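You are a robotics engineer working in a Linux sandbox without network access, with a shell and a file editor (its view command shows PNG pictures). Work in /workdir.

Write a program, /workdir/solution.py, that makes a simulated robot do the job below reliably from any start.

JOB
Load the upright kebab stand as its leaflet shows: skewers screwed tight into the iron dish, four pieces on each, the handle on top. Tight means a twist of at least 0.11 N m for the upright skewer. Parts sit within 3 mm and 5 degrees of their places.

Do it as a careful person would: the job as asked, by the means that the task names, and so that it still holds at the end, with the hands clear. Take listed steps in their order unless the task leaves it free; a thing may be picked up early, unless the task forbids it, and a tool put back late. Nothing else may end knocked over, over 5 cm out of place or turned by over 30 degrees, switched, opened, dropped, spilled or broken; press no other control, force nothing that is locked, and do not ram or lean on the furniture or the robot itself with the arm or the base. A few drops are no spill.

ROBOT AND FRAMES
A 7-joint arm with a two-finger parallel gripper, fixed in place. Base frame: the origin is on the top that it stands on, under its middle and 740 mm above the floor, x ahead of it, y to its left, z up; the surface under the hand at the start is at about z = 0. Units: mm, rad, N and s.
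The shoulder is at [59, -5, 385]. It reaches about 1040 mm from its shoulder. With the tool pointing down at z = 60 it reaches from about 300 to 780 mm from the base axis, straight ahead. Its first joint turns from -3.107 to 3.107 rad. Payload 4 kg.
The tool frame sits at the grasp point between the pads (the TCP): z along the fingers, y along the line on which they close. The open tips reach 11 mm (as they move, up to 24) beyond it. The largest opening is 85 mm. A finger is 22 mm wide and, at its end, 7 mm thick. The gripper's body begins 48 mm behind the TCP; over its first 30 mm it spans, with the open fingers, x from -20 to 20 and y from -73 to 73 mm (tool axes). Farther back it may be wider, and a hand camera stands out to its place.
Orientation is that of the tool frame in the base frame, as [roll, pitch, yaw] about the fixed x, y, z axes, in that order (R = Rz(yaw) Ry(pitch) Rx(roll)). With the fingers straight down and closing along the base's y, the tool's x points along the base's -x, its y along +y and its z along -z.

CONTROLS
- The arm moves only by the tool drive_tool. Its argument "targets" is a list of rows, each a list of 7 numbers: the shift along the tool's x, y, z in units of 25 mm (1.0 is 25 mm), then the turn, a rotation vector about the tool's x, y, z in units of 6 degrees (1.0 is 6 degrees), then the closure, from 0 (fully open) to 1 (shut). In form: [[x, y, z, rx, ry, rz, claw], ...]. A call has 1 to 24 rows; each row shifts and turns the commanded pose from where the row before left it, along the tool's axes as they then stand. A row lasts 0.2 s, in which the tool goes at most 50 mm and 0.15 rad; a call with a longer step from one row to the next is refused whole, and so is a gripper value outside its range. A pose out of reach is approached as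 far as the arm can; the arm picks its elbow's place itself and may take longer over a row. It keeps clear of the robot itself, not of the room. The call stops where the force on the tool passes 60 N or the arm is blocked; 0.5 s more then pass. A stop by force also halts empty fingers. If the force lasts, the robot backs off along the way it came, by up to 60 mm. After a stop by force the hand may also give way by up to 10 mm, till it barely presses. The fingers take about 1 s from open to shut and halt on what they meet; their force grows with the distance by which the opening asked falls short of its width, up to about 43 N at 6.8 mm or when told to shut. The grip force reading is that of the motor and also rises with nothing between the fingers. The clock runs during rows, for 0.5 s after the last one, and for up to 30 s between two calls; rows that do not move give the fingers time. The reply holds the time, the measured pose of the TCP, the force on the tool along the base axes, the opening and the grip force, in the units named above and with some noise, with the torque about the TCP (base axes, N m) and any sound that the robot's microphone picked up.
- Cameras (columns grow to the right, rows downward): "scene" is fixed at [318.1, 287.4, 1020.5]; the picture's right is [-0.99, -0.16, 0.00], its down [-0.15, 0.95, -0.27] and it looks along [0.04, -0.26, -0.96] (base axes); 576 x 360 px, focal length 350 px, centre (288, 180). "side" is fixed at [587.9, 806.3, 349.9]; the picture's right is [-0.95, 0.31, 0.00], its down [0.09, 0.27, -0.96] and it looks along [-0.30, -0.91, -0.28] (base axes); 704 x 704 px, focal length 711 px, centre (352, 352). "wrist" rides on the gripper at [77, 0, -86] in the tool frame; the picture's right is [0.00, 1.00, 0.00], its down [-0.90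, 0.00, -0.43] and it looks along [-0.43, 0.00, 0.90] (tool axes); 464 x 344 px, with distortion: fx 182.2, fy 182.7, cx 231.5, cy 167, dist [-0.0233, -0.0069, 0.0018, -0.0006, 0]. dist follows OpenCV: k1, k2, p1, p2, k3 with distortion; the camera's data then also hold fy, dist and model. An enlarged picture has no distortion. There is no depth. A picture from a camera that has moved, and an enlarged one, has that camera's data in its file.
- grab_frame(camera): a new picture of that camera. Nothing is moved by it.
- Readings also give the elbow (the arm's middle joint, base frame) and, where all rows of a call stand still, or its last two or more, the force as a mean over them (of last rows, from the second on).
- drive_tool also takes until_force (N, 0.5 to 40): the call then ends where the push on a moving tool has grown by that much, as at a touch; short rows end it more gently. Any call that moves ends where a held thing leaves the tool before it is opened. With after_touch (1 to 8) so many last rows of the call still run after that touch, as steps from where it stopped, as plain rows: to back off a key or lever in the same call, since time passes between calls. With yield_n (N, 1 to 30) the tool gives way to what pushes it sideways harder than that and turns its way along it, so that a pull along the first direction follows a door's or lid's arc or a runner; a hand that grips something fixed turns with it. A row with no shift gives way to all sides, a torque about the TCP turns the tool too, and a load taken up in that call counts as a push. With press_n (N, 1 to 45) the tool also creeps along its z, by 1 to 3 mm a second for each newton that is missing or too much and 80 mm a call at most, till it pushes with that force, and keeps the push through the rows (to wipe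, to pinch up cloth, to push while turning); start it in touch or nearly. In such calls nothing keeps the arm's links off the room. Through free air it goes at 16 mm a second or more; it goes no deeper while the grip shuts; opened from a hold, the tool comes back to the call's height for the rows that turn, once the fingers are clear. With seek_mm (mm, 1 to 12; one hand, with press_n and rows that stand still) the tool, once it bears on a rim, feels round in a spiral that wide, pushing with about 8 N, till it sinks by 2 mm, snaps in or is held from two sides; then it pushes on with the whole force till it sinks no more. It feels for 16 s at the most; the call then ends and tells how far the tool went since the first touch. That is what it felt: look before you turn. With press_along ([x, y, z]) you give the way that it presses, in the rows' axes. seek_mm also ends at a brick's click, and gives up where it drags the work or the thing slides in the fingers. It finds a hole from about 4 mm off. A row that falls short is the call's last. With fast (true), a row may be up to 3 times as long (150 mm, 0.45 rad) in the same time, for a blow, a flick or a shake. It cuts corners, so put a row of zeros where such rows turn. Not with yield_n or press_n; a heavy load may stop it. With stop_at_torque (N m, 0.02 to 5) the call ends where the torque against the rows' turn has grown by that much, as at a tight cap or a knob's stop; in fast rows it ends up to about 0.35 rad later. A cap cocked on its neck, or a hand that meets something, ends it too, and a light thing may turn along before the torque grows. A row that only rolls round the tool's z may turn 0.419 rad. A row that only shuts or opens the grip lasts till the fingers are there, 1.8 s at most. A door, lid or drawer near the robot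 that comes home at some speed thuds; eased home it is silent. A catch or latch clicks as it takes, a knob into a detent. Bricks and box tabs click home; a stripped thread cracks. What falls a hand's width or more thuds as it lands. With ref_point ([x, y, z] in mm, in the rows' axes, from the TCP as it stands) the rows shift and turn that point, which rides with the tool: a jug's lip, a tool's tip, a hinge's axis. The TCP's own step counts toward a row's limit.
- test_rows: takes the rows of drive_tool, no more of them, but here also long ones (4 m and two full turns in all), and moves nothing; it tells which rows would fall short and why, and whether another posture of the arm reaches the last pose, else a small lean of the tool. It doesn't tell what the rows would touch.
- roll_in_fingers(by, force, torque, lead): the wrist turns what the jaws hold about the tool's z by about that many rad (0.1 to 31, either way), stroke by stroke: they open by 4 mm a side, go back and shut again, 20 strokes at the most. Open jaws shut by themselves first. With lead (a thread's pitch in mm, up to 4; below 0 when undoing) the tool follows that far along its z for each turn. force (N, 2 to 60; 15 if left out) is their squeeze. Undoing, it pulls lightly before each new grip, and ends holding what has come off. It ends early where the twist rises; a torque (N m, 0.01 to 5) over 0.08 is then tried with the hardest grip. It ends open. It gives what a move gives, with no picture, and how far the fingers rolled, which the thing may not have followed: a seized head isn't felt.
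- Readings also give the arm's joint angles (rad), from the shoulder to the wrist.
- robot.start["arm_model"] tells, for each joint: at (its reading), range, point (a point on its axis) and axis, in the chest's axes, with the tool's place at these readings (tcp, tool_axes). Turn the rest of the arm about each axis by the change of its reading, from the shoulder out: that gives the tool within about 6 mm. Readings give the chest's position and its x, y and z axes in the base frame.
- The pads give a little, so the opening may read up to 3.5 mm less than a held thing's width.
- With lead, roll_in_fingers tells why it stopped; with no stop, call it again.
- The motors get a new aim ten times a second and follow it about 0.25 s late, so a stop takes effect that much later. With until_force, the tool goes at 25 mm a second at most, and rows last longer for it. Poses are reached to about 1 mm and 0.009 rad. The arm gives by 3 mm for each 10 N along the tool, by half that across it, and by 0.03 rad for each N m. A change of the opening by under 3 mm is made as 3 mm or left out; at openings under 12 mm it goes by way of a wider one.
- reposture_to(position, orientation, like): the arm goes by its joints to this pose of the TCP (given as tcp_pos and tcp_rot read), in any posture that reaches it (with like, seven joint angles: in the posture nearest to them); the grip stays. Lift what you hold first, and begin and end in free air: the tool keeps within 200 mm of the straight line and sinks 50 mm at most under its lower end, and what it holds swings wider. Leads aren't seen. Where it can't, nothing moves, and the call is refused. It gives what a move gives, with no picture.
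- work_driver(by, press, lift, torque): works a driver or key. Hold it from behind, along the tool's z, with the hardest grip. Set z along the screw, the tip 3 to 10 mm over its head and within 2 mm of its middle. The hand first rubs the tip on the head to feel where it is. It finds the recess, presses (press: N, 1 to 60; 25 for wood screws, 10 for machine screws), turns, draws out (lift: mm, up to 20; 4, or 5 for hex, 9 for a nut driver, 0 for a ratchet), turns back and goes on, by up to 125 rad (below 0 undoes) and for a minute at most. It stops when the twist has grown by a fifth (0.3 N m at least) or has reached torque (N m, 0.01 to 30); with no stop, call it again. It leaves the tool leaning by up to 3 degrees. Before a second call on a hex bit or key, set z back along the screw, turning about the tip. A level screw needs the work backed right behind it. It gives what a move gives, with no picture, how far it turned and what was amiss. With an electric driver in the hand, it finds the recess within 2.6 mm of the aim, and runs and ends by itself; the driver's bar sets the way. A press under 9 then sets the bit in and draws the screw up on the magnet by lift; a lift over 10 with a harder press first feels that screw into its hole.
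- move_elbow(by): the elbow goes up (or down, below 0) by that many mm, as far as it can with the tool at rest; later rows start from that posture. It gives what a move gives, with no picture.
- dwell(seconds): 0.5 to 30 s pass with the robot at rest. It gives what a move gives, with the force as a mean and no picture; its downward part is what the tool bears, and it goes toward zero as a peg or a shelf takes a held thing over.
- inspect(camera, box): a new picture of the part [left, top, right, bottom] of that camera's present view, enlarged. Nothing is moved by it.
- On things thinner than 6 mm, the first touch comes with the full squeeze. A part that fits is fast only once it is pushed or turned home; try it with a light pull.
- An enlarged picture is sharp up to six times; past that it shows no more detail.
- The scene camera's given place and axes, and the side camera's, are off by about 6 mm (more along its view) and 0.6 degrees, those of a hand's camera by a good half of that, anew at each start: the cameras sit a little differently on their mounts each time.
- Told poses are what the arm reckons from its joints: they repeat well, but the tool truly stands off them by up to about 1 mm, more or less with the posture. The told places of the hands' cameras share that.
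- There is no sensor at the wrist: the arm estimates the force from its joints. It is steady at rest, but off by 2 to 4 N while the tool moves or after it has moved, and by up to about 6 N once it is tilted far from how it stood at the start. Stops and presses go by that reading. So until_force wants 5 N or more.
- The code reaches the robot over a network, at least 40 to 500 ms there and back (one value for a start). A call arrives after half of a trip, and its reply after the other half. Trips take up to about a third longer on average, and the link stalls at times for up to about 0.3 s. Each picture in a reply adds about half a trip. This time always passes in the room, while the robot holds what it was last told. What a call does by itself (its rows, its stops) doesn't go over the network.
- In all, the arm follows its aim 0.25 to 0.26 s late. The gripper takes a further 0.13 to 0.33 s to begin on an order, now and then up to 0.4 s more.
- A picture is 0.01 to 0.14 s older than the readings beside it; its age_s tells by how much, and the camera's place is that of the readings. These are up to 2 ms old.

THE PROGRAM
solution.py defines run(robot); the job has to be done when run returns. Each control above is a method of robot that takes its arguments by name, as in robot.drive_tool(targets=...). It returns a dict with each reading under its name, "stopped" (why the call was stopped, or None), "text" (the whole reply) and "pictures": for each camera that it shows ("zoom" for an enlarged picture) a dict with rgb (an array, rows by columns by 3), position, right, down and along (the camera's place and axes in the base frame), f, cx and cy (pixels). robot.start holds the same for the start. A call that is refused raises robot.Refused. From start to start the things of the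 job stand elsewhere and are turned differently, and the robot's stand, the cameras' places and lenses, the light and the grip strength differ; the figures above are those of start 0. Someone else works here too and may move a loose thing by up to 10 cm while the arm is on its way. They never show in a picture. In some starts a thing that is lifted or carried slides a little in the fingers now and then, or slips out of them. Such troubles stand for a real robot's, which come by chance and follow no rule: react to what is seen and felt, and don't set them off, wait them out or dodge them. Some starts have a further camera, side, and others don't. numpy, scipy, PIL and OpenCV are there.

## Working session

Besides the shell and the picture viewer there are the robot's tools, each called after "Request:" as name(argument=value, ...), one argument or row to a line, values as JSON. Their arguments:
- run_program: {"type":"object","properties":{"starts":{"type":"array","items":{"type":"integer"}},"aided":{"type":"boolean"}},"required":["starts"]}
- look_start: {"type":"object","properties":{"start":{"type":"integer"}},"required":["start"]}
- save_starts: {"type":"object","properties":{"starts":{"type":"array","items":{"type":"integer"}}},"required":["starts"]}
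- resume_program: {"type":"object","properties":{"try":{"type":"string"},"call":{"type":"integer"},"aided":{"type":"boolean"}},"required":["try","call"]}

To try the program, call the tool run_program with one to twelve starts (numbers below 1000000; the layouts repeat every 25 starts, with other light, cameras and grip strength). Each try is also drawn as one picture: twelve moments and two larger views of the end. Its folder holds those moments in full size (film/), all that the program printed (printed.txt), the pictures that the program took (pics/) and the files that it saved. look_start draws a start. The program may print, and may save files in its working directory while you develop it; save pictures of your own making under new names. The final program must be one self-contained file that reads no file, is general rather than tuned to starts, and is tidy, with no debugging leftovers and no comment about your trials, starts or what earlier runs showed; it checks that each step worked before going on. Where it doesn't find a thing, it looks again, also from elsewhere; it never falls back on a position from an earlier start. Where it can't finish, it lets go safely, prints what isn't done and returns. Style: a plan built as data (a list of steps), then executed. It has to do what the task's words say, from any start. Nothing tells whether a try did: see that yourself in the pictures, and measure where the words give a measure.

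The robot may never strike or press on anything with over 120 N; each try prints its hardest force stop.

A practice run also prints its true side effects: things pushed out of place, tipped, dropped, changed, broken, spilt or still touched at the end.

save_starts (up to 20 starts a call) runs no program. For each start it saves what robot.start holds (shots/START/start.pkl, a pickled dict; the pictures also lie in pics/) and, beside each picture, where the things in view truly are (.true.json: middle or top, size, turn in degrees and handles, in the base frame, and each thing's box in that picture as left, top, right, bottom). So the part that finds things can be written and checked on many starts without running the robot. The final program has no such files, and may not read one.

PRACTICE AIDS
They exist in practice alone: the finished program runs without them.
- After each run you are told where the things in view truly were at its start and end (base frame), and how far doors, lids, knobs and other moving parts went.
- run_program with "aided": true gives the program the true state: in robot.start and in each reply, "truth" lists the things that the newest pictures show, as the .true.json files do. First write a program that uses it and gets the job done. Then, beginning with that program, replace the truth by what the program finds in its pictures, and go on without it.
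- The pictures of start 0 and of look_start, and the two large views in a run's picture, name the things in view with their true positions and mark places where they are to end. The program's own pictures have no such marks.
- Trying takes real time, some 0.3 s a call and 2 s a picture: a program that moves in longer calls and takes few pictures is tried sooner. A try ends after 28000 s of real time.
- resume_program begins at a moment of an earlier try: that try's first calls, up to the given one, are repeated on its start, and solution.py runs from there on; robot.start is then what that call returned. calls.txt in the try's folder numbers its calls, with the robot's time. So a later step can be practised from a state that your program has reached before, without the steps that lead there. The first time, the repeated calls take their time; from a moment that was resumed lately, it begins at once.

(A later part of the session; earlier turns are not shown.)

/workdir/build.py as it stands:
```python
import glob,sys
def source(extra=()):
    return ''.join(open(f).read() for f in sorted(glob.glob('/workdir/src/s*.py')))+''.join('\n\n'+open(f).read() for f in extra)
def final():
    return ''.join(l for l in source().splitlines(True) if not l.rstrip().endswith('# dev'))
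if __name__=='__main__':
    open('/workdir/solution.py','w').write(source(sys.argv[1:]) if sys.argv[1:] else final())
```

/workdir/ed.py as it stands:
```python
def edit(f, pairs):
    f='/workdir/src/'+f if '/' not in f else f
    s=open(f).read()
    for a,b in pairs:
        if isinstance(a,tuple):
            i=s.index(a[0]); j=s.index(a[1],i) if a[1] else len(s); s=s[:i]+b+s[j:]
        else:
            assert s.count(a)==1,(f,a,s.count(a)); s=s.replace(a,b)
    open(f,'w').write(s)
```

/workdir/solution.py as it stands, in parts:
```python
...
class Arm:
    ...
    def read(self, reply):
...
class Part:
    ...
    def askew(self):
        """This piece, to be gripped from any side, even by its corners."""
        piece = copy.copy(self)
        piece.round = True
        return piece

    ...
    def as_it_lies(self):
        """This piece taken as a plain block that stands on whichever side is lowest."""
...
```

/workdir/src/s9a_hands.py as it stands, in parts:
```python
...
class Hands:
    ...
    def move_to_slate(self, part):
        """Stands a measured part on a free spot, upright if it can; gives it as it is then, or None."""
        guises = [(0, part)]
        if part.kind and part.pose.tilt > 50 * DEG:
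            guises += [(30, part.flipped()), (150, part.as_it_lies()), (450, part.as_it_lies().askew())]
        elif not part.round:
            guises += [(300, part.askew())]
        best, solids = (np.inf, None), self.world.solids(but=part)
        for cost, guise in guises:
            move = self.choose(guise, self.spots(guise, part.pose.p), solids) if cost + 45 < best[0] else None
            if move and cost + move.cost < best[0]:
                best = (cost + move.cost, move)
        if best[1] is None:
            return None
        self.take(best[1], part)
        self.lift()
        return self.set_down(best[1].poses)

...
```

```bash
cd /workdir; cat src/s8_eyes.py
```

```text
# --------------------------------------------------------------------------
# Finding and measuring things
# --------------------------------------------------------------------------


def first(found):
    return next((thing for thing in found if thing is not None), None)


def calibrated(views, rough, model):
    """Fits the views' mount and the empty dish together; gives the dish's pose and its support."""
    heights = [rough.raised(z) for z in range(-10, 11, 2)]
    middle = reconcile(views, [search([DISH_RIM], heights, view, 18, 1.5).p for view in views])
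    turned = [Pose(middle, spin(turn * DEG)) for turn in range(0, 120, 3)]
    pose = max((fit(model, search(model, turned, view, 0, 1.5), views, spread(1, 0.5, 0.05, 3), 4)
                for view in views[-3:]), key=lambda result: result[1])[0]
    level = Pose(at_height(pose.p, 0), spin(pose.yaw))
    return fit(model, level, views, spread(3, 0.5, 0.05, 2), 4, spread(3, 3, 0.4, 0.4))


def spot_skewers(view, world, centre):
    """Supports and poses of what may be skewers that the map lacks, lying or upright, the best first."""
    chart = Chart(view, at_height(centre, 12), 200, 1.5)
    edges = chart.edges([1, 0, 0], 0.03)
    side = [[0, 13.7], [16, 13.7], [16, 3.5], [113, 3.5]] - np.array([SKEWER_LENGTH / 2, 0])
    shape = polygon(np.vstack([side[::-1], side * [1, -1]]), 1.5, closed=False)
    lying = [(FALLEN_SKEWER, pose.raised(world.floor(pose.p)) @ LYING, spread(2, 3, 2, 3))
             for _, pose in chart.match(edges, shape, np.arange(0, 360, 2.5) * DEG, 0.2, signed=False)]
    upright = [(SKEWER, pose.raised(world.floor(pose.p)), spread(2, 0.5, 0.3, 0.01))
               for _, pose in chart.match(edges, circle(13.4), [0.0], 0.15, signed=False)]
    taken = world.places()
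    found = []
    for candidates in (lying, upright):
        places = list(taken)
        for model, pose, leeway in candidates:
            middle = pose(UP * SKEWER_LENGTH / 2)
            if len(places) < len(taken) + 8 and all(norm((middle - place)[:2]) > 15 for place in places):
                places.append(middle)
                found.append(fit(model, search(model, [pose], view, 8, 1.0), [view], leeway, 4)[::-1])
    return sorted((result for result in found if result[0] > 0.35), key=lambda result: -result[0])


def spot_knob(views, base, near):
    """The middle of the handle's knob, if two of the views agree on a brown patch near this point."""
    lines = [[(score, view.pose.p, unit(point - view.pose.p))
              for score, point in spot_blobs(view, base, "knob", near, 130, KNOB_WIDTH / 2)[:3]] for view in views]
    best = (0.0, None)
    for pair in (pair for two in itertools.combinations(lines, 2) for pair in itertools.product(*two)):
        scores, origins, directions = map(np.array, zip(*pair))
        point = meeting(origins, directions)
        if norm(np.cross(point - origins, directions)) < 4 and point[2] > 8 and norm(point - near) < 130:
            best = max(best, (scores.sum(), point), key=lambda found: found[0])
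    return best[1]


def handle_pose(views, foot, knob):
    """The handle's pose and support: level near the foot, or else leaning any way about its knob."""
    turns = [spin(turn * DEG) for turn in range(0, 120, 4)]
    level = [Pose(foot, turn) for turn in turns]
    fits = [fit(HANDLE, search(HANDLE, level, view, 26, 2.0), views, spread(3, 1, 0.3, 3)) for view in views]
    if knob is not None and max(support for _, support in fits) < 0.75:
        leans = [rot(way) for way in [0 * UP, *ring(11 * DEG, 6), *ring(22 * DEG, 12), *ring(33 * DEG, 16)]]
        leaning = [Pose(knob, lean @ turn) @ Pose(-UP * KNOB_MIDDLE) for lean in leans for turn in turns]
        fits += [fit(HANDLE, search(HANDLE, leaning, view, 4, 2.0), views, spread(3, 3, 5, 3), 12)
                 for view in views[:2]]
    return max(fits, key=lambda result: result[1])


def knurl_wave(view, foot):
    """The knurls of the nut that stands here, as a complex number whose angle follows the nut's turn."""
    angles = bearing(foot.local(view.pose.p)) + np.arange(-50, 50.1, 0.5) * DEG
    flank = np.array([heading(angle) for angle in angles])[:, None] * 13.5 + np.arange(3.0, 14.0)[:, None] * UP
    light = np.nan_to_num(view.at(foot(flank))[..., 0]).mean(1)
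    ripple = (light - ndimage.gaussian_filter1d(light, 16)) * np.hanning(len(light))
    return np.mean(ripple * np.exp(1j * KNURLS * angles))


class Eyes:
    """Moves the hand camera about and keeps the map up to date."""

    def __init__(self, robot, arm, world):
        self.arm, self.world = arm, world
        self.cameras = Cameras(robot, arm)
        self.overviews = []
        self.scene_mount, self.scene_tones, self.hand_tones = Pose(), None, None
        self.mirages, self.rejected = [], []

    def scene(self):
        view = self.cameras.scene()
        view.seat(self.scene_mount)
        return view

    def look(self, point, depth, twist):
        """Takes the hand to where its camera sees the point; the twist counts from the way out from the base."""
        out, solids, balls = bearing(point - SHOULDER), self.world.solids(), self.arm.balls()
        others = [solid for solid in solids if solid.distance(point) > 6]
        options = itertools.product((0, 25, 50, 90, 130), range(-50, 51, 10), (0, -20, 20, -45, 45))
        failures = 0
        for extra, lean, turn in sorted(options, key=lambda o: o[0] + 1.5 * abs(o[1]) + abs(o[2])):
            axes = rot(heading(out + np.pi / 2) * lean * DEG) @ hand_axes(out + twist + turn * DEG)
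            pose = hand_at(point, axes, depth + extra)
            if not reachable(pose) or clearance([pose], balls, solids)[0] < 12:
                continue
            eye = pose(self.cameras.on_hand.p)
            sight = np.linspace(point + unit(eye - point) * 25, eye, 16)
            if min(solid.distance(sight).min() for solid in others) < 13:
                continue
            try:
                return self.arm.travel(pose)
            except Unreachable:
                failures += 1
                if failures == 4:
                    break
        raise Unreachable("no place to look from")

    def looks(self, point, depth, twists):
        """Goes round these looks from the nearer end, leaving out those that cannot be had."""
        now = twist_of(self.arm.pose)
        near = [abs(twist_of(hand_at(point, hand_axes(bearing(point - SHOULDER) + t * DEG), depth)) - now)
                for t in (twists[0], twists[-1])]
        for twist in twists if near[0] <= near[1] else twists[::-1]:
            try:
                self.look(point, depth, twist * DEG)
            except Unreachable:
                continue
            yield twist

    # The layout

    def survey(self):
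        """Looks from high up, here and there, until the dish, the leaflet, the rack and the slate are found."""
        self.arm.line(self.arm.lifted(self.arm.pose, 380))
        self.arm.roll(self.arm.joints[6] - np.clip(self.arm.joints[6], -1.5, 1.5))
        middle = bearing(self.arm.pose.p - SHOULDER)
        views = [self.cameras.scene()]
        dish = spot_dish(views[0])
        if dish:
            middle = bearing(dish.p - SHOULDER)
        found = dict(leaflet=None, rack=None, slate=None)
        done = 0
        for count, (turn, radius) in enumerate([(0, 400), (50, 400), (-50, 400), (-25, 560), (25, 560),
                                                (95, 400), (-95, 400), (140, 400), (-140, 400)], 1):
            way = middle + turn * DEG
            try:
                self.arm.travel(Pose(at_height(SHOULDER, 380) + heading(way) * radius, hand_axes(way, -15 * DEG)))
            except Unreachable:
                continue
            views += [self.cameras.wide(), self.cameras.scene()]
            dish = dish or first(spot_dish(view) for view in views[-2:])
            if dish:
                for name, spot in (("leaflet", spot_leaflet), ("rack", spot_rack), ("slate", spot_slate)):
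                    found[name] = found[name] or first(spot(view, dish) for view in views[done:])
                done = len(views)
            if count >= 3 and all(found.values()):
                break
        else:
            raise Trouble("the dish, the leaflet, the rack or the slate is not in sight")
        self.overviews = views
        self.world.dish = dish
        vars(self.world).update(found)
        self.expect_skewers(15.0)

    def expect_skewers(self, doubt):
        places = self.world.rack([[k * RACK_PITCH, 0, RACK_SIZE[2]] for k in (-1, 0, 1)])
        self.world.loose = [Part("skewer", Pose(place), doubt) for place in places]

    def calibrate(self):
        """Finds how the hand camera truly sits, from views of the empty dish all round."""
        world, views = self.world, []
        for depth, twists in ((240, (-45, 135)), (110, (-135, -45, 45, 135))):
            for _ in self.looks(world.dish.p + UP * 15, depth, twists):
                if not views:
                    world.dish = spot_dish(self.cameras.wide()) or world.dish
                views.append(self.cameras.close(world.dish.p + UP * 15, 104))
        if len(views) < 4:
            raise Trouble("too few views of the dish")
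        pose, support = calibrated(views, world.dish, world.stand_model())
        note("calibrate", views, support, pose.p, pose.yaw / DEG, views[0].mount.p, rotvec(views[0].mount.R) / DEG)  # dev
        if support < 0.55:
            raise Trouble("the dish does not fit its pictures")
        world.dish, self.cameras.mount = Pose(pose.p, spin(pose.yaw)), views[0].mount
        self.hand_tones = np.nanmedian([counter_tones(view, world.dish) for view in views[:2]], 0)

    def chart(self):
        """Maps the rack, the slate, the lid and the pieces with the calibrated camera."""
        world = self.world
        for view in self.overviews:
            seen = None if view.blinds else spot_dish(view)
            if seen and norm(seen.p - world.dish.p) < 50:
                self.scene_tones = counter_tones(view, seen)
                self.scene_mount = Pose(at_height(world.dish.p - seen.p, 0) @ view.told.R)
                break
        for view in self.overviews:
            view.seat(self.cameras.mount if view.blinds else self.scene_mount)
        views = sorted(self.overviews, key=lambda view: not view.blinds)
        world.leaflet = first(spot_leaflet(view, world.dish) for view in views) or world.leaflet
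        world.rack = first(spot_rack(view, world.dish) for view in views) or world.rack
        world.slate = first(spot_slate(view, world.dish) for view in views) or world.slate
        self.expect_skewers(8.0)
        views = [self.cameras.wide() for _ in self.looks(world.slate.p, 300, (-90, 0, 90))]
        fits = [fit(SLATE_EDGES, search(SLATE_EDGES, [world.slate], view, 16, 2.0), views, spread(5, 0.1, 0.1, 2))
                for view in views]
        pose, support = max(fits, key=lambda result: result[1], default=(None, 0.0))
        if support > 0.3:
            world.slate = Pose(at_height(pose.p, 0), spin(pose.yaw))
        world.lid = first(spot_lid(view, world.slate, world.dish) for view in views + self.overviews)
        for view in views:
            self.notice(view, world.slate.p, 330)
        note("chart", views, support, world.lid and world.slate.local(world.lid.p), len(world.loose) - 3, [(p.name[:2], *p.pose.p[:2].round().astype(int).tolist()) for p in world.loose[3:]])  # dev

    def notice(self, view, centre, reach, names=KINDS, least=0.45):
        """Enters the pieces that a wide view shows into the map."""
        world = self.world
        base, doubt = (self.hand_tones, 4.0) if view.blinds else (self.scene_tones, 9.0)
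        fitted = [(part.name, world.dish(part.pose.p)) for part in world.fitted()]
        for name in names:
            for score, point in spot_blobs(view, base, name, at_height(centre, 22), reach) if base is not None else ():
                if score < least:
                    break
                ray = unit(point - view.pose.p)
                level = world.floor(point) + 0.75 * KINDS[name].height
                point = at_height(point + ray * (level - point[2]) / ray[2], level - 0.25 * KINDS[name].height)
                behind = world.leaflet.local(point)
                if (any(norm(np.cross(place - point, ray)) < 22 for other, place in fitted if other == name)
                        or any(other == name and norm(place - point) < 15 for other, place in self.mirages)
                        or behind[1] > 0 and abs(behind[0]) < LEAFLET_WIDTH / 2):
                    continue
                known = first(part for part in world.loose if part.name == name and norm(part.pose.p - point) < 28)
                if known is None:
                    world.loose.append(Part(name, Pose(point), doubt))
                elif known.doubt >= doubt or norm(known.pose.p - point) > 2.5 * doubt:
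                    known.pose, known.doubt = Pose(point), doubt

    def hunt(self, name):
        """Looks over the counter for a piece of this kind, ever more widely."""
        world = self.world
        for least, centre, twists in ((0.4, world.slate.p, (-90, 0)), (0.3, world.dish.p, (-120, 0, 120)),
                                      (0.2, world.slate.p, (45, 135)), (0.15, world.dish.p, (-60, 60))):
            for _ in self.looks(centre, 300, twists):
                self.notice(self.cameras.wide(), centre, 450, [name], least)
                self.notice(self.scene(), world.dish.p, 550, [name], max(least, 0.4))
                if any(part.name == name for part in world.loose):
                    return
        self.mirages.clear()
        raise Trouble(f"no {name} piece is in sight")

    # The parts

    def piece(self, name):
        """Finds a loose piece of this kind and measures it. One that has fallen into the dish comes first."""
        world = self.world
        if world.lost.pop(name, None) is not None:
            for _ in self.looks(world.dish.p, 240, (-90, 90)):
                self.notice(self.cameras.wide(), world.dish.p, 120, [name], 0.3)
        for _ in range(8):
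            if not any(part.name == name for part in world.loose):
                self.hunt(name)
            part = min((part for part in world.loose if part.name == name), key=self.awkwardness)
            if self.measure_piece(part):
                return part
        raise Trouble(f"no {name} piece could be measured")

    def awkwardness(self, part):
        """Low for a part that is well known and stands free."""
        gap = min([norm(other.pose.p - part.pose.p) for other in self.world.loose if other is not part] + [70])
        urgency = 250 * self.world.in_dish(part.pose.p)
        return 40 * part.snags + 3 * part.doubt - gap - urgency + 0.05 * norm(part.pose.p - self.world.slate.p)

    def measure_piece(self, part):
        world, sightings = self.world, []
        for _ in self.looks(part.pose.p, 65, (-120, 0, 120)):
            if not sightings:
                part.doubt = max(part.doubt, 4.0)
                self.notice(self.cameras.wide(), part.pose.p, 170)
            sightings.append(self.sight(part))
            if sightings[-1].area < 450:
                break
        seen = [sighting for sighting in sightings if sighting.area >= 450]
        pose, misfit = piece_pose(part.kind, seen) if len(seen) >= 2 else (None, np.inf)
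        note("piece", [s.view for s in sightings], part.name, [round(s.area) for s in sightings], misfit,  # dev
             pose and pose.p, pose and pose.tilt / DEG)  # dev
        rejections = sum(name == part.name and norm(place - part.pose.p) < 20 for name, place in self.rejected)
        if misfit > 0.8 + 0.3 * min(rejections, 2) or len(seen) < len(sightings):
            world.loose.remove(part)
            (self.mirages if len(sightings) == 1 else self.rejected).append((part.name, part.pose.p))
            return False
        if pose.axis @ (UP + 0.3 * unit(pose.p - world.slate.p)) < 0:
            pose = pose @ Pose(R=rot([np.pi, 0, 0]))
        if pose.tilt < 9.5 * DEG:
            pose = Pose(pose.p, swing(pose.axis, UP) @ pose.R)
        part.pose, part.doubt = pose, 0.0
        world.loose = [other for other in world.loose
                       if other is part or other.name != part.name or norm(other.pose.p - pose.p) > 30]
        return True

    def sight(self, part):
        """A sighting of the piece from where the hand is; it is taken again if the piece is off its middle."""
        threaded = [self.world.dish(other.pose.p) for other in self.world.fitted() if other.kind]
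        screens = [point for point in threaded if norm((point - part.pose.p)[:2]) < 90]
        for _ in range(3):
            view = self.cameras.close(part.pose.p, 36)
            sighting = Sighting(view, part.kind, part.pose.p, self.hand_tones, 30, screens)
            if sighting.area < 300 or norm(view.onto(sighting.middle, part.pose.p[2]) - part.pose.p) < 6:
                break
            part.pose = Pose(view.onto(sighting.middle, part.pose.p[2]))
        return sighting

    def skewer(self):
        """Measures a loose skewer: one that has got away, or else the one that is easiest to get at."""
        world = self.world
        known = [part for part in world.loose if part.name == "skewer"]
        if known and "skewer" not in world.lost:
            part = min(known, key=lambda part: 200 * part.snags + abs(norm((part.pose.p - SHOULDER)[:2]) - 450))
            if self.measure_skewer(part):
                return part
            world.loose.remove(part)
            world.mislay(part, part.pose.p)
        near = world.lost.pop("skewer", world.rack.p)
        for centre in (near, world.dish.p, world.rack.p, *(near + step for step in ring(230, 6)), world.slate.p):
            for _ in self.looks(at_height(centre, 10), 220, (-60, 60)):
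                view = self.cameras.close(centre, 170)
                found = spot_skewers(view, world, centre)
                note("skewers", [view], [(round(s, 2), *p.p.round().tolist(), round(p.tilt / DEG)) for s, p in found], (centre, WORLD(world)))  # dev
                for part in (Part("skewer", pose) for _, pose in found[:2]):
                    if self.measure_skewer(part) and all(norm(part.middle - place) > 20 for place in world.places()):
                        world.loose.append(part)
                        return part
        raise Trouble("no skewer is in sight")

    def measure_skewer(self, part):
        upright = part.pose.tilt < 20 * DEG
        model, leeway = (SKEWER, spread(3, 1, 0.3, 0.01)) if upright else (FALLEN_SKEWER, spread(3, 5, 4, 3))
        views, pose = [], part.pose
        for _ in self.looks(part.middle, 110, (-60, 0, 60)):
            views.append(self.cameras.close(pose([[0, 0, 5], [0, 0, 125]]), 22))
            if len(views) == 1:
                pose = search(model, [pose], views[0], 22 if upright else 8, 1.0)
        if len(views) < 2:
            return False
        pose, support = fit(model, pose, views, leeway, 6 if upright else 12)
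        note("skewer", views, support, pose.p, pose.p - part.pose.p, pose.tilt / DEG, ((pose.p, pose.R), (part.pose.p, part.pose.R)))  # dev
        if support > 0.45:
            part.pose, part.doubt = pose, 0.0
        return support > 0.45

    def handle(self):
        """Finds the handle by its wooden knob and measures it."""
        world, tried = self.world, []
        known = [part.pose.p for part in world.loose if part.name == "handle"]
        if "handle" in world.lost:
            known += [world.dish.p + UP * LEDGE, world.lost["handle"]]
        world.loose = [part for part in world.loose if part.name != "handle"]
        for foot in itertools.chain(known, self.knobs()):
            if all(norm(foot - place) > 25 for place in tried):
                tried.append(foot)
                pose = self.measure_handle(foot)
                if pose:
                    world.loose.append(Part("handle", pose))
                    return world.loose[-1]
        raise Trouble("the handle is not in sight")

    def measure_handle(self, foot):
        """The pose of the handle near this point, or None. If its knob shows elsewhere, the camera goes there."""
        for _ in range(2):
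            views = [self.cameras.close(foot, 80) for _ in self.looks(foot + UP * KNOB_MIDDLE, 80, (-60, 0, 60))]
            if len(views) < 2:
                break
            knob = spot_knob(views, self.hand_tones, foot + UP * KNOB_MIDDLE)
            pose, support = handle_pose(views, foot, knob)
            note("handle", views, support, pose.p, pose.p - foot, pose.tilt / DEG, knob)  # dev
            if support > 0.5:
                return pose
            if knob is None or norm(knob - UP * KNOB_MIDDLE - foot) < 20:
                break
            foot = knob - UP * KNOB_MIDDLE
        return None

    def knobs(self):
        """From one place after another, the points under brown patches that may be the handle's knob."""
        world = self.world
        beyond = world.rack.p + unit(world.rack.p - world.dish.p) * 80
        for centre, twists in ((beyond, (0, 90)), (world.dish.p, (-90, 90)), (world.slate.p, (-90, 90))):
            for _ in self.looks(centre, 280, twists):
                found = [(norm(point - beyond) / 1500 - score, point)
                         for view, base in ((self.cameras.wide(), self.hand_tones), (self.scene(), self.scene_tones))
                         if base is not None
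                         for score, point in spot_blobs(view, base, "knob", at_height(centre, 25), 400, KNOB_WIDTH / 2)
                         if score > 0.3 and norm(point - world.dish.p) > 90 and world.leaflet.local(point)[1] < 185]
                for _, point in sorted(found, key=lambda blob: blob[0])[:2]:
                    yield at_height(point, world.floor(point))

    def handle_is_at(self, seat):
        views = [self.cameras.close(seat.p, 70) for _ in self.looks(seat.p + UP * KNOB_MIDDLE, 80, (-60, 60))]
        pose, support = fit(HANDLE, seat, views, spread(2, 4, 3, 2), 12)
        note("handle on", views, support, seat.local(pose.p), pose.tilt / DEG)  # dev
        return support > 0.35 and abs(pose.p[2] - seat.p[2]) < 2 and pose.tilt < 2.5 * DEG

    def stand(self, view=None):
        """Measures the dish with what is on it, from where the hand is."""
        world = self.world
        model, leeway = world.stand_model(), spread(2, 0.7, 0.05, 2)

        def around(place, turns, view):
            turned = [Pose(place, spin(world.dish.yaw + turn * DEG)) for turn in turns]
            return fit(model, search(model, turned, view, 16, 1.5), [view], leeway, 6)

        view = view or self.stand_view()
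        pose, support = fit(model, world.dish, [view], leeway, 6)
        if support < 0.5:
            wider = around(world.dish.p, range(-12, 13, 2), view)
            pose, support = max((pose, support), wider, key=lambda result: result[1])
        note("stand", [view], support, pose.p - world.dish.p, wrap(pose.yaw - world.dish.yaw) / DEG)  # dev
        if support >= 0.35:
            world.dish = Pose(pose.p, spin(pose.yaw))
            return
        for seen in filter(None, map(spot_dish, (self.cameras.wide(), self.scene()))):
            pose, support = around(seen.p, range(-58, 59, 2), self.cameras.close(seen.p + UP * 15, 104))
            if support >= 0.35 or norm(seen.p - world.dish.p) > 16:
                world.dish = Pose(pose.p, spin(pose.yaw)) if support >= 0.35 else Pose(seen.p, world.dish.R)
                break
        raise Trouble("the stand is not where it was")

    def stand_view(self, also=()):
        rim = flat(circle(DISH_RADIUS, 12)[0], 15)
        tips = [at + UP * (BOSS_TOP + SKEWER_LENGTH) for at, stack in zip(POSTS, self.world.stacks) if stack]
        return self.cameras.close(np.vstack([self.world.dish(np.vstack([rim, *tips])), *also]), 14)

    def sits_on(self, name, post_number, needed=1):
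        """Whether a piece of this kind shows at its seat on the skewer, from so many sides."""
        seat = self.world.dish(self.world.seat(name, post_number).p)
        outward = (bearing(seat - self.world.dish.p) - bearing(seat - SHOULDER)) / DEG
        twists = sorted(wrap(outward + turn, 360) for turn in (-50, 0, 50))
        for _ in itertools.chain([None] if needed == 1 else [], self.looks(seat, TIP + 30 - seat[2], twists)):
            view = self.cameras.close(seat, 50)
            sighting = Sighting(view, KINDS[name], seat, self.hand_tones, 24)
            note("height", [view], name, sighting.area, sighting.area and norm(np.cross(seat - view.pose.p, view.rays(sighting.middle))))  # dev
            needed -= sighting.area > 400 and norm(np.cross(seat - view.pose.p, view.rays(sighting.middle))) < 6
            if not needed:
                return True
        return False
```

```bash
cd /workdir; python - <<'E'
from ed import edit
edit('s9a_hands.py',[("(150, part.as_it_lies()), (450, part.as_it_lies().askew())]","(150, part.as_it_lies()), (270, part.as_it_lies().askew())]"),
("guises += [(300, part.askew())]","guises += [(120, part.askew())]")])
E
python build.py ex/dev.py ex/butter2.py; python -c "import ast;ast.parse(open('solution.py').read())"
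```

```text
(no output)
```

Request:
run_program(
  starts=[700,703,705,707,709,714,717,720],
  aided=true,
)

```text
start 700: the program ran to its end; ended at 4919 s after 2497 calls; force stops 0; side effects: none; picture: runs/029_start700/film.png
truly, at the start (base frame, mm): iron drip dish middle [342.0, -120.0, 14.0], turned -46.0 degrees; orange tikka cube middle [520.0, 161.0, 26.0], turned -168.0 degrees; orange tikka cube middle [490.0, 43.0, 26.0], turned -87.0 degrees; orange tikka cube middle [384.0, 185.0, 18.0], turned -115.0 degrees; onion chunk middle [463.0, 290.0, 9.0], turned -140.0 degrees; onion chunk middle [370.0, 53.0, 9.0], turned 140.0 degrees; onion chunk middle [570.0, -52.0, 15.0], turned -29.0 degrees; green tikka cube middle [618.0, 172.0, 16.0], turned 133.0 degrees; green tikka cube middle [653.0, 135.0, 14.0], turned -146.0 degrees; green tikka cube middle [314.0, 90.0, 14.0], turned -62.0 degrees; paneer cube middle [518.0, 262.0, 13.0], turned 170.0 degrees; paneer cube middle [654.0, -26.0, 10.0], turned -23.0 degrees; paneer cube middle [410.0, -18.0, 10.0], turned 52.0 degrees; three-armed handle middle [109.0, -331.0, 16.0], turned 135.0 degrees; upright skewer middle [140.0, -145.0, 80.0], turned -155.0 degrees; upright skewer middle [170.0, -208.0, 80.0], turned -155.0 degrees
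truly, at the end (base frame, mm): iron drip dish middle [341.0, -121.0, 14.0], turned -57.0 degrees; orange tikka cube middle [381.0, -95.0, 48.0], turned -149.0 degrees; orange tikka cube middle [299.0, -99.0, 48.0], turned 151.0 degrees; orange tikka cube middle [343.0, -168.0, 48.0], turned 91.0 degrees; onion chunk middle [344.0, -168.0, 71.0], turned 126.0 degrees; onion chunk middle [382.0, -95.0, 71.0], turned -90.0 degrees; onion chunk middle [300.0, -99.0, 71.0], turned -158.0 degrees; green tikka cube middle [382.0, -95.0, 94.0], turned 33.0 degrees; green tikka cube middle [299.0, -99.0, 94.0], turned -28.0 degrees; green tikka cube middle [326.0, -106.0, 23.0], turned 71.0 degrees; paneer cube middle [518.0, 262.0, 13.0], turned 169.0 degrees; paneer cube middle [654.0, -26.0, 10.0], turned -23.0 degrees; paneer cube middle [410.0, -18.0, 10.0], turned 52.0 degrees; three-armed handle middle [109.0, -331.0, 16.0], turned 135.0 degrees; upright skewer middle [344.0, -168.0, 84.0], turned -180.0 degrees; upright skewer middle [381.0, -95.0, 84.0], turned -123.0 degrees
thread the orange piece on skewer 3: the orange piece has shifted in t
thread the orange piece on skewer 3: x
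thread the onion piece on skewer 2: x
thread the onion piece on skewer 2: x
thread the green piece on skewer 1: x
thread the green piece on skewer 1: no way to grip the green piece
thread the green piece on skewer 3: no way to grip the green piece
thread the green piece on skewer 3: no way to grip the green piece
thread the green piece on skewer 3: no way to grip the green piece
thread the green piece on skewer 3: no way to grip the green piece
thread the green piece on skewer 3: no way to grip the green piece
thread the green piece on skewer 3: no way to grip the green piece
Not done: thread the green piece on skewer 3; square the green piece o
real 4677 cpu 956

start 703: the program ran to its end; ended at 2085 s after 1036 calls; force stops 0; side effects: none; picture: runs/029_start703/film.png
truly, at the start (base frame, mm): iron drip dish middle [325.0, 232.0, 14.0], turned -87.0 degrees; orange tikka cube middle [141.0, 477.0, 14.0], turned -116.0 degrees; orange tikka cube middle [490.0, 570.0, 14.0], turned 77.0 degrees; orange tikka cube middle [112.0, 560.0, 14.0], turned 77.0 degrees; onion chunk middle [156.0, 340.0, 9.0], turned -111.0 degrees; onion chunk middle [279.0, 598.0, 14.0], turned -2.0 degrees; onion chunk middle [281.0, 472.0, 21.0], turned -174.0 degrees; green tikka cube middle [176.0, 570.0, 26.0], turned 41.0 degrees; green tikka cube middle [337.0, 522.0, 26.0], turned 116.0 degrees; green tikka cube middle [356.0, 600.0, 16.0], turned -84.0 degrees; paneer cube middle [212.0, 407.0, 22.0], turned -41.0 degrees; paneer cube middle [418.0, 607.0, 10.0], turned 128.0 degrees; paneer cube middle [293.0, 381.0, 22.0], turned -29.0 degrees; three-armed handle middle [346.0, -85.0, 16.0], turned 24.0 degrees; upright skewer middle [222.0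, 32.0, 80.0], turned -77.0 degrees; upright skewer middle [290.0, 48.0, 80.0], turned -77.0 degrees
truly, at the end (base frame, mm): iron drip dish middle [326.0, 229.0, 14.0], turned -102.0 degrees; orange tikka cube middle [294.0, 194.0, 48.0], turned 49.0 degrees; orange tikka cube middle [312.0, 274.0, 48.0], turned 106.0 degrees; orange tikka cube middle [372.0, 219.0, 48.0], turned -13.0 degrees; onion chunk middle [372.0, 220.0, 71.0], turned -152.0 degrees; onion chunk middle [312.0, 273.0, 71.0], turned 114.0 degrees; onion chunk middle [294.0, 194.0, 71.0], turned 65.0 degrees; green tikka cube middle [372.0, 220.0, 94.0], turned -13.0 degrees; green tikka cube middle [295.0, 194.0, 94.0], turned 47.0 degrees; green tikka cube middle [311.0, 274.0, 94.0], turned 108.0 degrees; paneer cube middle [294.0, 195.0, 117.0], turned -132.0 degrees; paneer cube middle [312.0, 275.0, 117.0], turned -162.0 degrees; paneer cube middle [371.0, 220.0, 117.0], turned -12.0 degrees; three-armed handle middle [337.0, 227.0, 148.0], turned -102.0 degrees; upright skewer middle [372.0, 219.0, 84.0], turned -89.0 degrees; upright skewer middle [311.0, 274.0, 84.0], turned 31.0 degrees
thread the onion piece on skewer 3: x
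thread the paneer piece on skewer 1: x
thread the paneer piece on skewer 3: the part has slipped out of the f
The kebab stand is loaded.
real 1730 cpu 128

start 705: the program ran to its end; ended at 1643 s after 918 calls; force stops 3, the hardest at 90 N; side effects: none; picture: runs/029_start705/film.png
truly, at the start (base frame, mm): iron drip dish middle [220.0, -212.0, 14.0], turned -172.0 degrees; orange tikka cube middle [471.0, -245.0, 26.0], turned -173.0 degrees; orange tikka cube middle [393.0, -68.0, 14.0], turned -107.0 degrees; orange tikka cube middle [339.0, -362.0, 14.0], turned 30.0 degrees; onion chunk middle [358.0, -200.0, 15.0], turned -117.0 degrees; onion chunk middle [472.0, -100.0, 15.0], turned 51.0 degrees; onion chunk middle [534.0, -70.0, 9.0], turned -73.0 degrees; green tikka cube middle [356.0, -137.0, 17.0], turned 178.0 degrees; green tikka cube middle [302.0, -55.0, 14.0], turned 122.0 degrees; green tikka cube middle [530.0, -408.0, 14.0], turned -152.0 degrees; paneer cube middle [373.0, -267.0, 22.0], turned 63.0 degrees; paneer cube middle [604.0, -140.0, 10.0], turned -79.0 degrees; paneer cube middle [245.0, -392.0, 10.0], turned 67.0 degrees; three-armed handle middle [-69.0, -298.0, 16.0], turned -77.0 degrees; upright skewer middle [65.0, -175.0, 80.0], turned -180.0 degrees; upright skewer middle [65.0, -245.0, 80.0], turned -180.0 degrees
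truly, at the end (base frame, mm): iron drip dish middle [200.0, -258.0, 14.0], turned 168.0 degrees; orange tikka cube middle [166.0, -226.0, 48.0], turned 53.0 degrees; orange tikka cube middle [190.0, -304.0, 48.0], turned 44.0 degrees; orange tikka cube middle [245.0, -244.0, 48.0], turned 14.0 degrees; onion chunk middle [358.0, -200.0, 15.0], turned -117.0 degrees; onion chunk middle [168.0, -261.0, 16.0], turned -39.0 degrees; onion chunk middle [454.0, -197.0, 21.0], turned -80.0 degrees; green tikka cube middle [356.0, -137.0, 17.0], turned 178.0 degrees; green tikka cube middle [302.0, -55.0, 14.0], turned 122.0 degrees; green tikka cube middle [530.0, -408.0, 14.0], turned -152.0 degrees; paneer cube middle [373.0, -267.0, 22.0], turned 63.0 degrees; paneer cube middle [604.0, -140.0, 10.0], turned -79.0 degrees; paneer cube middle [245.0, -392.0, 10.0], turned 67.0 degrees; three-armed handle middle [-69.0, -298.0, 16.0], turned -77.0 degrees; upright skewer middle [190.0, -304.0, 84.0], turned 157.0 degrees; upright skewer middle [245.0, -244.0, 84.0], turned -163.0 degrees
stand skewer 1 on its stud: the skewer has met something too soon
thread the orange piece on skewer 1: x
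thread the onion piece on skewer 1: x
thread the onion piece on skewer 1: x
thread the onion piece on skewer 1: the hand has struck something
thread the onion piece on skewer 1: the hand has struck something
thread the onion piece on skewer 1: the hand has struck something
thread the onion piece on skewer 1: the stand is not where it was
Not done: thread the onion piece on skewer 1; thread the onion piece o
real 1412 cpu 154

start 707: the program ran to its end; ended at 2885 s after 1368 calls; force stops 0; side effects: none; picture: runs/029_start707/film.png
truly, at the start (base frame, mm): iron drip dish middle [277.0, -258.0, 14.0], turned 168.0 degrees; orange tikka cube middle [612.0, -107.0, 14.0], turned 41.0 degrees; orange tikka cube middle [541.0, -209.0, 26.0], turned -173.0 degrees; orange tikka cube middle [555.0, -427.0, 26.0], turned 153.0 degrees; onion chunk middle [326.0, -111.0, 9.0], turned 166.0 degrees; onion chunk middle [323.0, -410.0, 9.0], turned 144.0 degrees; onion chunk middle [651.0, -250.0, 9.0], turned -12.0 degrees; green tikka cube middle [668.0, -407.0, 16.0], turned 89.0 degrees; green tikka cube middle [476.0, -134.0, 14.0], turned 83.0 degrees; green tikka cube middle [186.0, -452.0, 14.0], turned 163.0 degrees; paneer cube middle [658.0, -325.0, 10.0], turned -62.0 degrees; paneer cube middle [415.0, -114.0, 10.0], turned 135.0 degrees; paneer cube middle [655.0, -166.0, 10.0], turned -82.0 degrees; three-armed handle middle [5.0, -202.0, 16.0], turned 92.0 degrees; upright skewer middle [115.0, -225.0, 80.0], turned -180.0 degrees; upright skewer middle [115.0, -295.0, 80.0], turned -180.0 degrees
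truly, at the end (base frame, mm): iron drip dish middle [277.0, -255.0, 14.0], turned 164.0 degrees; orange tikka cube middle [263.0, -301.0, 48.0], turned -18.0 degrees; orange tikka cube middle [243.0, -221.0, 48.0], turned 42.0 degrees; orange tikka cube middle [322.0, -244.0, 48.0], turned -77.0 degrees; onion chunk middle [263.0, -301.0, 71.0], turned 49.0 degrees; onion chunk middle [323.0, -244.0, 71.0], turned 138.0 degrees; onion chunk middle [244.0, -222.0, 71.0], turned -157.0 degrees; green tikka cube middle [244.0, -222.0, 94.0], turned -45.0 degrees; green tikka cube middle [323.0, -244.0, 94.0], turned 15.0 degrees; green tikka cube middle [263.0, -301.0, 94.0], turned -19.0 degrees; paneer cube middle [243.0, -221.0, 117.0], turned 134.0 degrees; paneer cube middle [322.0, -279.0, 17.0], turned 72.0 degrees; paneer cube middle [322.0, -244.0, 117.0], turned -76.0 degrees; three-armed handle middle [5.0, -202.0, 16.0], turned 92.0 degrees; upright skewer middle [264.0, -301.0, 84.0], turned 74.0 degrees; upright skewer middle [322.0, -244.0, 84.0], turned -167.0 degrees
thread the orange piece on skewer 2: x
thread the orange piece on skewer 2: the orange is not between the fin
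thread the onion piece on skewer 2: x
thread the onion piece on skewer 2: the onion piece has shifted in the
thread the onion piece on skewer 2: x
thread the green piece on skewer 2: x
thread the paneer piece on skewer 3: x
thread the paneer piece on skewer 3: the paneer is not between the fin
thread the paneer piece on skewer 3: the paneer is not between the fin
thread the paneer piece on skewer 3: the paneer is not between the fin
thread the paneer piece on skewer 3: the paneer is not between the fin
thread the paneer piece on skewer 3: the paneer is not between the fin
Not done: thread the paneer piece on skewer 3; square the paneer piece
real 2344 cpu 267

start 709: the program ran to its end; ended at 2737 s after 1380 calls; force stops 0; side effects: none; picture: runs/029_start709/film.png
truly, at the start (base frame, mm): iron drip dish middle [271.0, -242.0, 14.0], turned 180.0 degrees; orange tikka cube middle [542.0, -151.0, 26.0], turned -56.0 degrees; orange tikka cube middle [571.0, -73.0, 14.0], turned -102.0 degrees; orange tikka cube middle [393.0, -291.0, 16.0], turned -89.0 degrees; onion chunk middle [644.0, -94.0, 9.0], turned 159.0 degrees; onion chunk middle [445.0, -401.0, 9.0], turned 95.0 degrees; onion chunk middle [517.0, -295.0, 21.0], turned -16.0 degrees; green tikka cube middle [577.0, -211.0, 26.0], turned -96.0 degrees; green tikka cube middle [349.0, -94.0, 14.0], turned -90.0 degrees; green tikka cube middle [672.0, -303.0, 16.0], turned 98.0 degrees; paneer cube middle [656.0, -182.0, 10.0], turned 35.0 degrees; paneer cube middle [515.0, -425.0, 10.0], turned -141.0 degrees; paneer cube middle [382.0, -378.0, 10.0], turned 11.0 degrees; three-armed handle middle [-72.0, -309.0, 16.0], turned -56.0 degrees; upright skewer middle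 [85.0, -165.0, 80.0], turned -169.0 degrees; upright skewer middle [98.0, -234.0, 80.0], turned -169.0 degrees
truly, at the end (base frame, mm): iron drip dish middle [266.0, -259.0, 14.0], turned 160.0 degrees; orange tikka cube middle [236.0, -223.0, 48.0], turned 39.0 degrees; orange tikka cube middle [249.0, -303.0, 48.0], turned 159.0 degrees; orange tikka cube middle [313.0, -251.0, 48.0], turned -172.0 degrees; onion chunk middle [313.0, -252.0, 71.0], turned -176.0 degrees; onion chunk middle [250.0, -302.0, 71.0], turned -19.0 degrees; onion chunk middle [237.0, -223.0, 71.0], turned 129.0 degrees; green tikka cube middle [236.0, -223.0, 94.0], turned 39.0 degrees; green tikka cube middle [250.0, -303.0, 94.0], turned 159.0 degrees; green tikka cube middle [312.0, -252.0, 94.0], turned -170.0 degrees; paneer cube middle [236.0, -222.0, 117.0], turned -141.0 degrees; paneer cube middle [313.0, -251.0, 117.0], turned -171.0 degrees; paneer cube middle [249.0, -303.0, 117.0], turned 159.0 degrees; three-armed handle middle [278.0, -257.0, 148.0], turned -81.0 degrees; upright skewer middle [250.0, -303.0, 84.0], turned 136.0 degrees; upright skewer middle [312.0, -251.0, 84.0], turned -162.0 degrees
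thread the orange piece on skewer 1: x
thread the orange piece on skewer 1: the orange is not between the fin
thread the orange piece on skewer 1: something is in the way of the fi
thread the onion piece on skewer 1: x
thread the onion piece on skewer 2: x
thread the green piece on skewer 1: x
thread the paneer piece on skewer 3: x
thread the paneer piece on skewer 3: the paneer is not between the fin
The kebab stand is loaded.
real 2402 cpu 273

start 714: the program ran to its end; ended at 1959 s after 943 calls; force stops 0; side effects: none; picture: runs/029_start714/film.png
truly, at the start (base frame, mm): iron drip dish middle [225.0, -281.0, 14.0], turned 165.0 degrees; orange tikka cube middle [640.0, -426.0, 14.0], turned 142.0 degrees; orange tikka cube middle [511.0, -341.0, 26.0], turned 138.0 degrees; orange tikka cube middle [409.0, -449.0, 17.0], turned -113.0 degrees; onion chunk middle [607.0, -262.0, 9.0], turned 129.0 degrees; onion chunk middle [328.0, -131.0, 9.0], turned -57.0 degrees; onion chunk middle [370.0, -266.0, 21.0], turned -13.0 degrees; green tikka cube middle [435.0, -104.0, 14.0], turned 176.0 degrees; green tikka cube middle [430.0, -263.0, 26.0], turned -42.0 degrees; green tikka cube middle [541.0, -479.0, 14.0], turned 103.0 degrees; paneer cube middle [355.0, -207.0, 14.0], turned -175.0 degrees; paneer cube middle [600.0, -140.0, 10.0], turned 38.0 degrees; paneer cube middle [508.0, -119.0, 10.0], turned 115.0 degrees; three-armed handle middle [-123.0, -390.0, 16.0], turned 26.0 degrees; upright skewer middle [23.0, -199.0, 80.0], turned 174.0 degrees; upright skewer middle [16.0, -269.0, 80.0], turned 174.0 degrees
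truly, at the end (base frame, mm): iron drip dish middle [222.0, -282.0, 14.0], turned 161.0 degrees; orange tikka cube middle [207.0, -326.0, 48.0], turned 71.0 degrees; orange tikka cube middle [191.0, -245.0, 48.0], turned -139.0 degrees; orange tikka cube middle [268.0, -273.0, 48.0], turned -169.0 degrees; onion chunk middle [191.0, -246.0, 71.0], turned -8.0 degrees; onion chunk middle [269.0, -273.0, 71.0], turned -36.0 degrees; onion chunk middle [206.0, -325.0, 71.0], turned -114.0 degrees; green tikka cube middle [269.0, -272.0, 94.0], turned -170.0 degrees; green tikka cube middle [192.0, -246.0, 94.0], turned 41.0 degrees; green tikka cube middle [206.0, -326.0, 94.0], turned -19.0 degrees; paneer cube middle [192.0, -246.0, 117.0], turned -49.0 degrees; paneer cube middle [207.0, -327.0, 117.0], turned -109.0 degrees; paneer cube middle [269.0, -273.0, 117.0], turned 101.0 degrees; three-armed handle middle [234.0, -279.0, 148.0], turned -79.0 degrees; upright skewer middle [207.0, -326.0, 84.0], turned 147.0 degrees; upright skewer middle [268.0, -273.0, 84.0], turned -168.0 degrees
thread the green piece on skewer 2: x
thread the green piece on skewer 2: the green piece has shifted in the
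The kebab stand is loaded.
real 1627 cpu 89

start 717: the program ran to its end; ended at 3601 s after 1650 calls; force stops 0; side effects: none; picture: runs/029_start717/film.png
truly, at the start (base frame, mm): iron drip dish middle [181.0, -280.0, 14.0], turned 173.0 degrees; orange tikka cube middle [456.0, -183.0, 26.0], turned -69.0 degrees; orange tikka cube middle [371.0, -187.0, 26.0], turned 145.0 degrees; orange tikka cube middle [499.0, -112.0, 14.0], turned 93.0 degrees; onion chunk middle [305.0, -138.0, 9.0], turned -153.0 degrees; onion chunk middle [394.0, -113.0, 9.0], turned 160.0 degrees; onion chunk middle [541.0, -451.0, 9.0], turned 3.0 degrees; green tikka cube middle [562.0, -189.0, 14.0], turned 84.0 degrees; green tikka cube middle [215.0, -415.0, 14.0], turned 59.0 degrees; green tikka cube middle [299.0, -423.0, 14.0], turned -12.0 degrees; paneer cube middle [552.0, -356.0, 13.0], turned -125.0 degrees; paneer cube middle [369.0, -423.0, 22.0], turned 36.0 degrees; paneer cube middle [551.0, -265.0, 10.0], turned -73.0 degrees; three-armed handle middle [-76.0, -492.0, 16.0], turned 79.0 degrees; upright skewer middle [18.0, -177.0, 80.0], turned 174.0 degrees; upright skewer middle [10.0, -247.0, 80.0], turned 174.0 degrees
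truly, at the end (base frame, mm): iron drip dish middle [184.0, -284.0, 14.0], turned 164.0 degrees; orange tikka cube middle [171.0, -329.0, 48.0], turned 162.0 degrees; orange tikka cube middle [152.0, -251.0, 48.0], turned -136.0 degrees; orange tikka cube middle [230.0, -274.0, 48.0], turned 105.0 degrees; onion chunk middle [229.0, -273.0, 71.0], turned -121.0 degrees; onion chunk middle [190.0, -226.0, 16.0], turned 41.0 degrees; onion chunk middle [152.0, -251.0, 71.0], turned -129.0 degrees; green tikka cube middle [562.0, -189.0, 14.0], turned 84.0 degrees; green tikka cube middle [215.0, -415.0, 14.0], turned 59.0 degrees; green tikka cube middle [299.0, -423.0, 14.0], turned -12.0 degrees; paneer cube middle [552.0, -356.0, 13.0], turned -125.0 degrees; paneer cube middle [369.0, -423.0, 22.0], turned 36.0 degrees; paneer cube middle [551.0, -265.0, 10.0], turned -73.0 degrees; three-armed handle middle [-76.0, -492.0, 16.0], turned 79.0 degrees; upright skewer middle [171.0, -329.0, 84.0], turned 148.0 degrees; upright skewer middle [230.0, -273.0, 84.0], turned -172.0 degrees
thread the onion piece on skewer 1: x
thread the onion piece on skewer 1: no clear way for the hand
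thread the onion piece on skewer 1: the onion is not between the finge
thread the onion piece on skewer 1: the onion is not between the finge
thread the onion piece on skewer 1: no way to grip the onion piece
thread the onion piece on skewer 2: x
thread the onion piece on skewer 3: the onion is not between the finge
thread the onion piece on skewer 3: the onion is not between the finge
thread the onion piece on skewer 3: the onion is not between the finge
thread the onion piece on skewer 3: no way to grip the onion piece
thread the onion piece on skewer 3: no way to grip the onion piece
thread the onion piece on skewer 3: no way to grip the onion piece
Not done: thread the onion piece on skewer 3; thread the green piece o
real 3297 cpu 840

start 720: the program ran to its end; ended at 3564 s after 1698 calls; force stops 0; side effects: none; picture: runs/029_start720/film.png
truly, at the start (base frame, mm): iron drip dish middle [293.0, -238.0, 14.0], turned 11.0 degrees; orange tikka cube middle [662.0, -342.0, 16.0], turned -93.0 degrees; orange tikka cube middle [509.0, -293.0, 26.0], turned -137.0 degrees; orange tikka cube middle [584.0, -121.0, 14.0], turned 49.0 degrees; onion chunk middle [563.0, -182.0, 21.0], turned -62.0 degrees; onion chunk middle [614.0, -486.0, 9.0], turned 126.0 degrees; onion chunk middle [507.0, -367.0, 21.0], turned -66.0 degrees; green tikka cube middle [445.0, -452.0, 14.0], turned 123.0 degrees; green tikka cube middle [213.0, -434.0, 14.0], turned -103.0 degrees; green tikka cube middle [470.0, -183.0, 26.0], turned -173.0 degrees; paneer cube middle [510.0, -457.0, 10.0], turned 178.0 degrees; paneer cube middle [364.0, -411.0, 10.0], turned 90.0 degrees; paneer cube middle [656.0, -256.0, 10.0], turned -168.0 degrees;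 three-armed handle middle [-41.0, -267.0, 16.0], turned 5.0 degrees; upright skewer middle [77.0, -188.0, 80.0], turned -172.0 degrees; upright skewer middle [86.0, -257.0, 80.0], turned -172.0 degrees
truly, at the end (base frame, mm): iron drip dish middle [295.0, -240.0, 14.0], turned 4.0 degrees; orange tikka cube middle [255.0, -266.0, 48.0], turned -145.0 degrees; orange tikka cube middle [292.0, -192.0, 48.0], turned 93.0 degrees; orange tikka cube middle [336.0, -261.0, 48.0], turned -26.0 degrees; onion chunk middle [292.0, -193.0, 71.0], turned 43.0 degrees; onion chunk middle [256.0, -266.0, 71.0], turned 96.0 degrees; onion chunk middle [244.0, -212.0, 16.0], turned 31.0 degrees; green tikka cube middle [445.0, -452.0, 14.0], turned 123.0 degrees; green tikka cube middle [213.0, -434.0, 14.0], turned -103.0 degrees; green tikka cube middle [470.0, -183.0, 26.0], turned -173.0 degrees; paneer cube middle [510.0, -457.0, 10.0], turned 178.0 degrees; paneer cube middle [364.0, -411.0, 10.0], turned 90.0 degrees; paneer cube middle [656.0, -256.0, 10.0], turned -168.0 degrees; three-armed handle middle [-41.0, -267.0, 16.0], turned 5.0 degrees; upright skewer middle [337.0, -261.0, 84.0], turned 162.0 degrees; upright skewer middle [256.0, -266.0, 84.0], turned 143.0 degrees
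thread the orange piece on skewer 1: x
thread the onion piece on skewer 1: x
thread the onion piece on skewer 1: no way to grip the onion piece
thread the onion piece on skewer 2: x
thread the onion piece on skewer 3: no way to grip the onion piece
thread the onion piece on skewer 3: no way to grip the onion piece
thread the onion piece on skewer 3: no way to grip the onion piece
thread the onion piece on skewer 3: no way to grip the onion piece
thread the onion piece on skewer 3: no way to grip the onion piece
thread the onion piece on skewer 3: no way to grip the onion piece
Not done: thread the onion piece on skewer 3; thread the green piece o
real 3478 cpu 964
```

```bash
cd /workdir; d=runs/029_start705; ls $d; grep -n "TROUBLE\|DROP" $d/log.txt | cut -c1-200; echo; sed -n 1,22p $d/log.txt | cut -c1-220
```

```text
calls.txt
film
film.png
log.pkl
log.txt
pics
printed.txt
solution.py
14:13 TROUBLE the skewer has met something too soon 
108:107 DROP orange [-11.85   0.42 187.17]
111:110 TROUBLE x 
165:164 DROP onion [ 13.57  -2.06 182.84]
167:166 TROUBLE x 
236:235 DROP onion [-10.43   7.33 184.19]
239:238 TROUBLE x 
250:249 TROUBLE the hand has struck something 
257:256 TROUBLE the hand has struck something 
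263:262 TROUBLE the hand has struck something 
273:272 TROUBLE the stand is not where it was 

0 STEP find the dish, the leaflet, the rack and the slate 0.00
1 STEP calibrate the hand camera on the dish 22.80
2 calibrate 0.77 [ 220.19 -211.54    0.01] 37.66 [ 1.72 -0.61  6.12] [ 0.25 -0.49  0.21]
3 STEP map the loose parts 54.70
4 chart 0.80 [  46.83 -295.3     0.  ] 12 [('or', 340, -360), ('or', 472, -246), ('or', 394, -67), ('on', 359, -200), ('on', 535, -71), ('on', 471, -102), ('gr', 357, -137), ('gr', 528, -405), ('gr', 305, -55), ('pa', 36
5 STEP stand skewer 1 on its stud 82.70
6 skewer 0.90 [  65.34 -314.65   14.37] [-0.41 -1.15  0.37] 0.21 
7 choose skewer (13, 6, 25.0) 
8 take skewer 6.80 37.60 [-0.04  0.46 -0.25]
9 stand 0.85 [-0.38 -0.79 -0.14] -0.08
10 held skewer 0.37 [-0.47  0.13  0.14] 0.29
11 felt stopped in row 11: the force on the tool changed by as much  9.10
12 felt stopped in row 3: the force on the tool changed by as much a 9.09
13 TROUBLE the skewer has met something too soon 
14 felt stopped in row 18: the force on the tool changed by as much  6.43
15 felt stopped in row 3: the force on the tool changed by as much a 6.53
16 STEP stand skewer 1 on its stud 142.00
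17 skewer 0.88 [ 419.79 -341.08   12.84] [-2.09  4.37  0.84] 0.17 
18 choose skewer (13, 6, 25.0) 
19 take skewer 6.80 37.40 [-0.22  0.15  0.03]
20 stand 0.86 [-4.35  2.04  0.04] -0.26
21 held skewer 0.86 [-0.04 -0.27  0.09] 0.15
```

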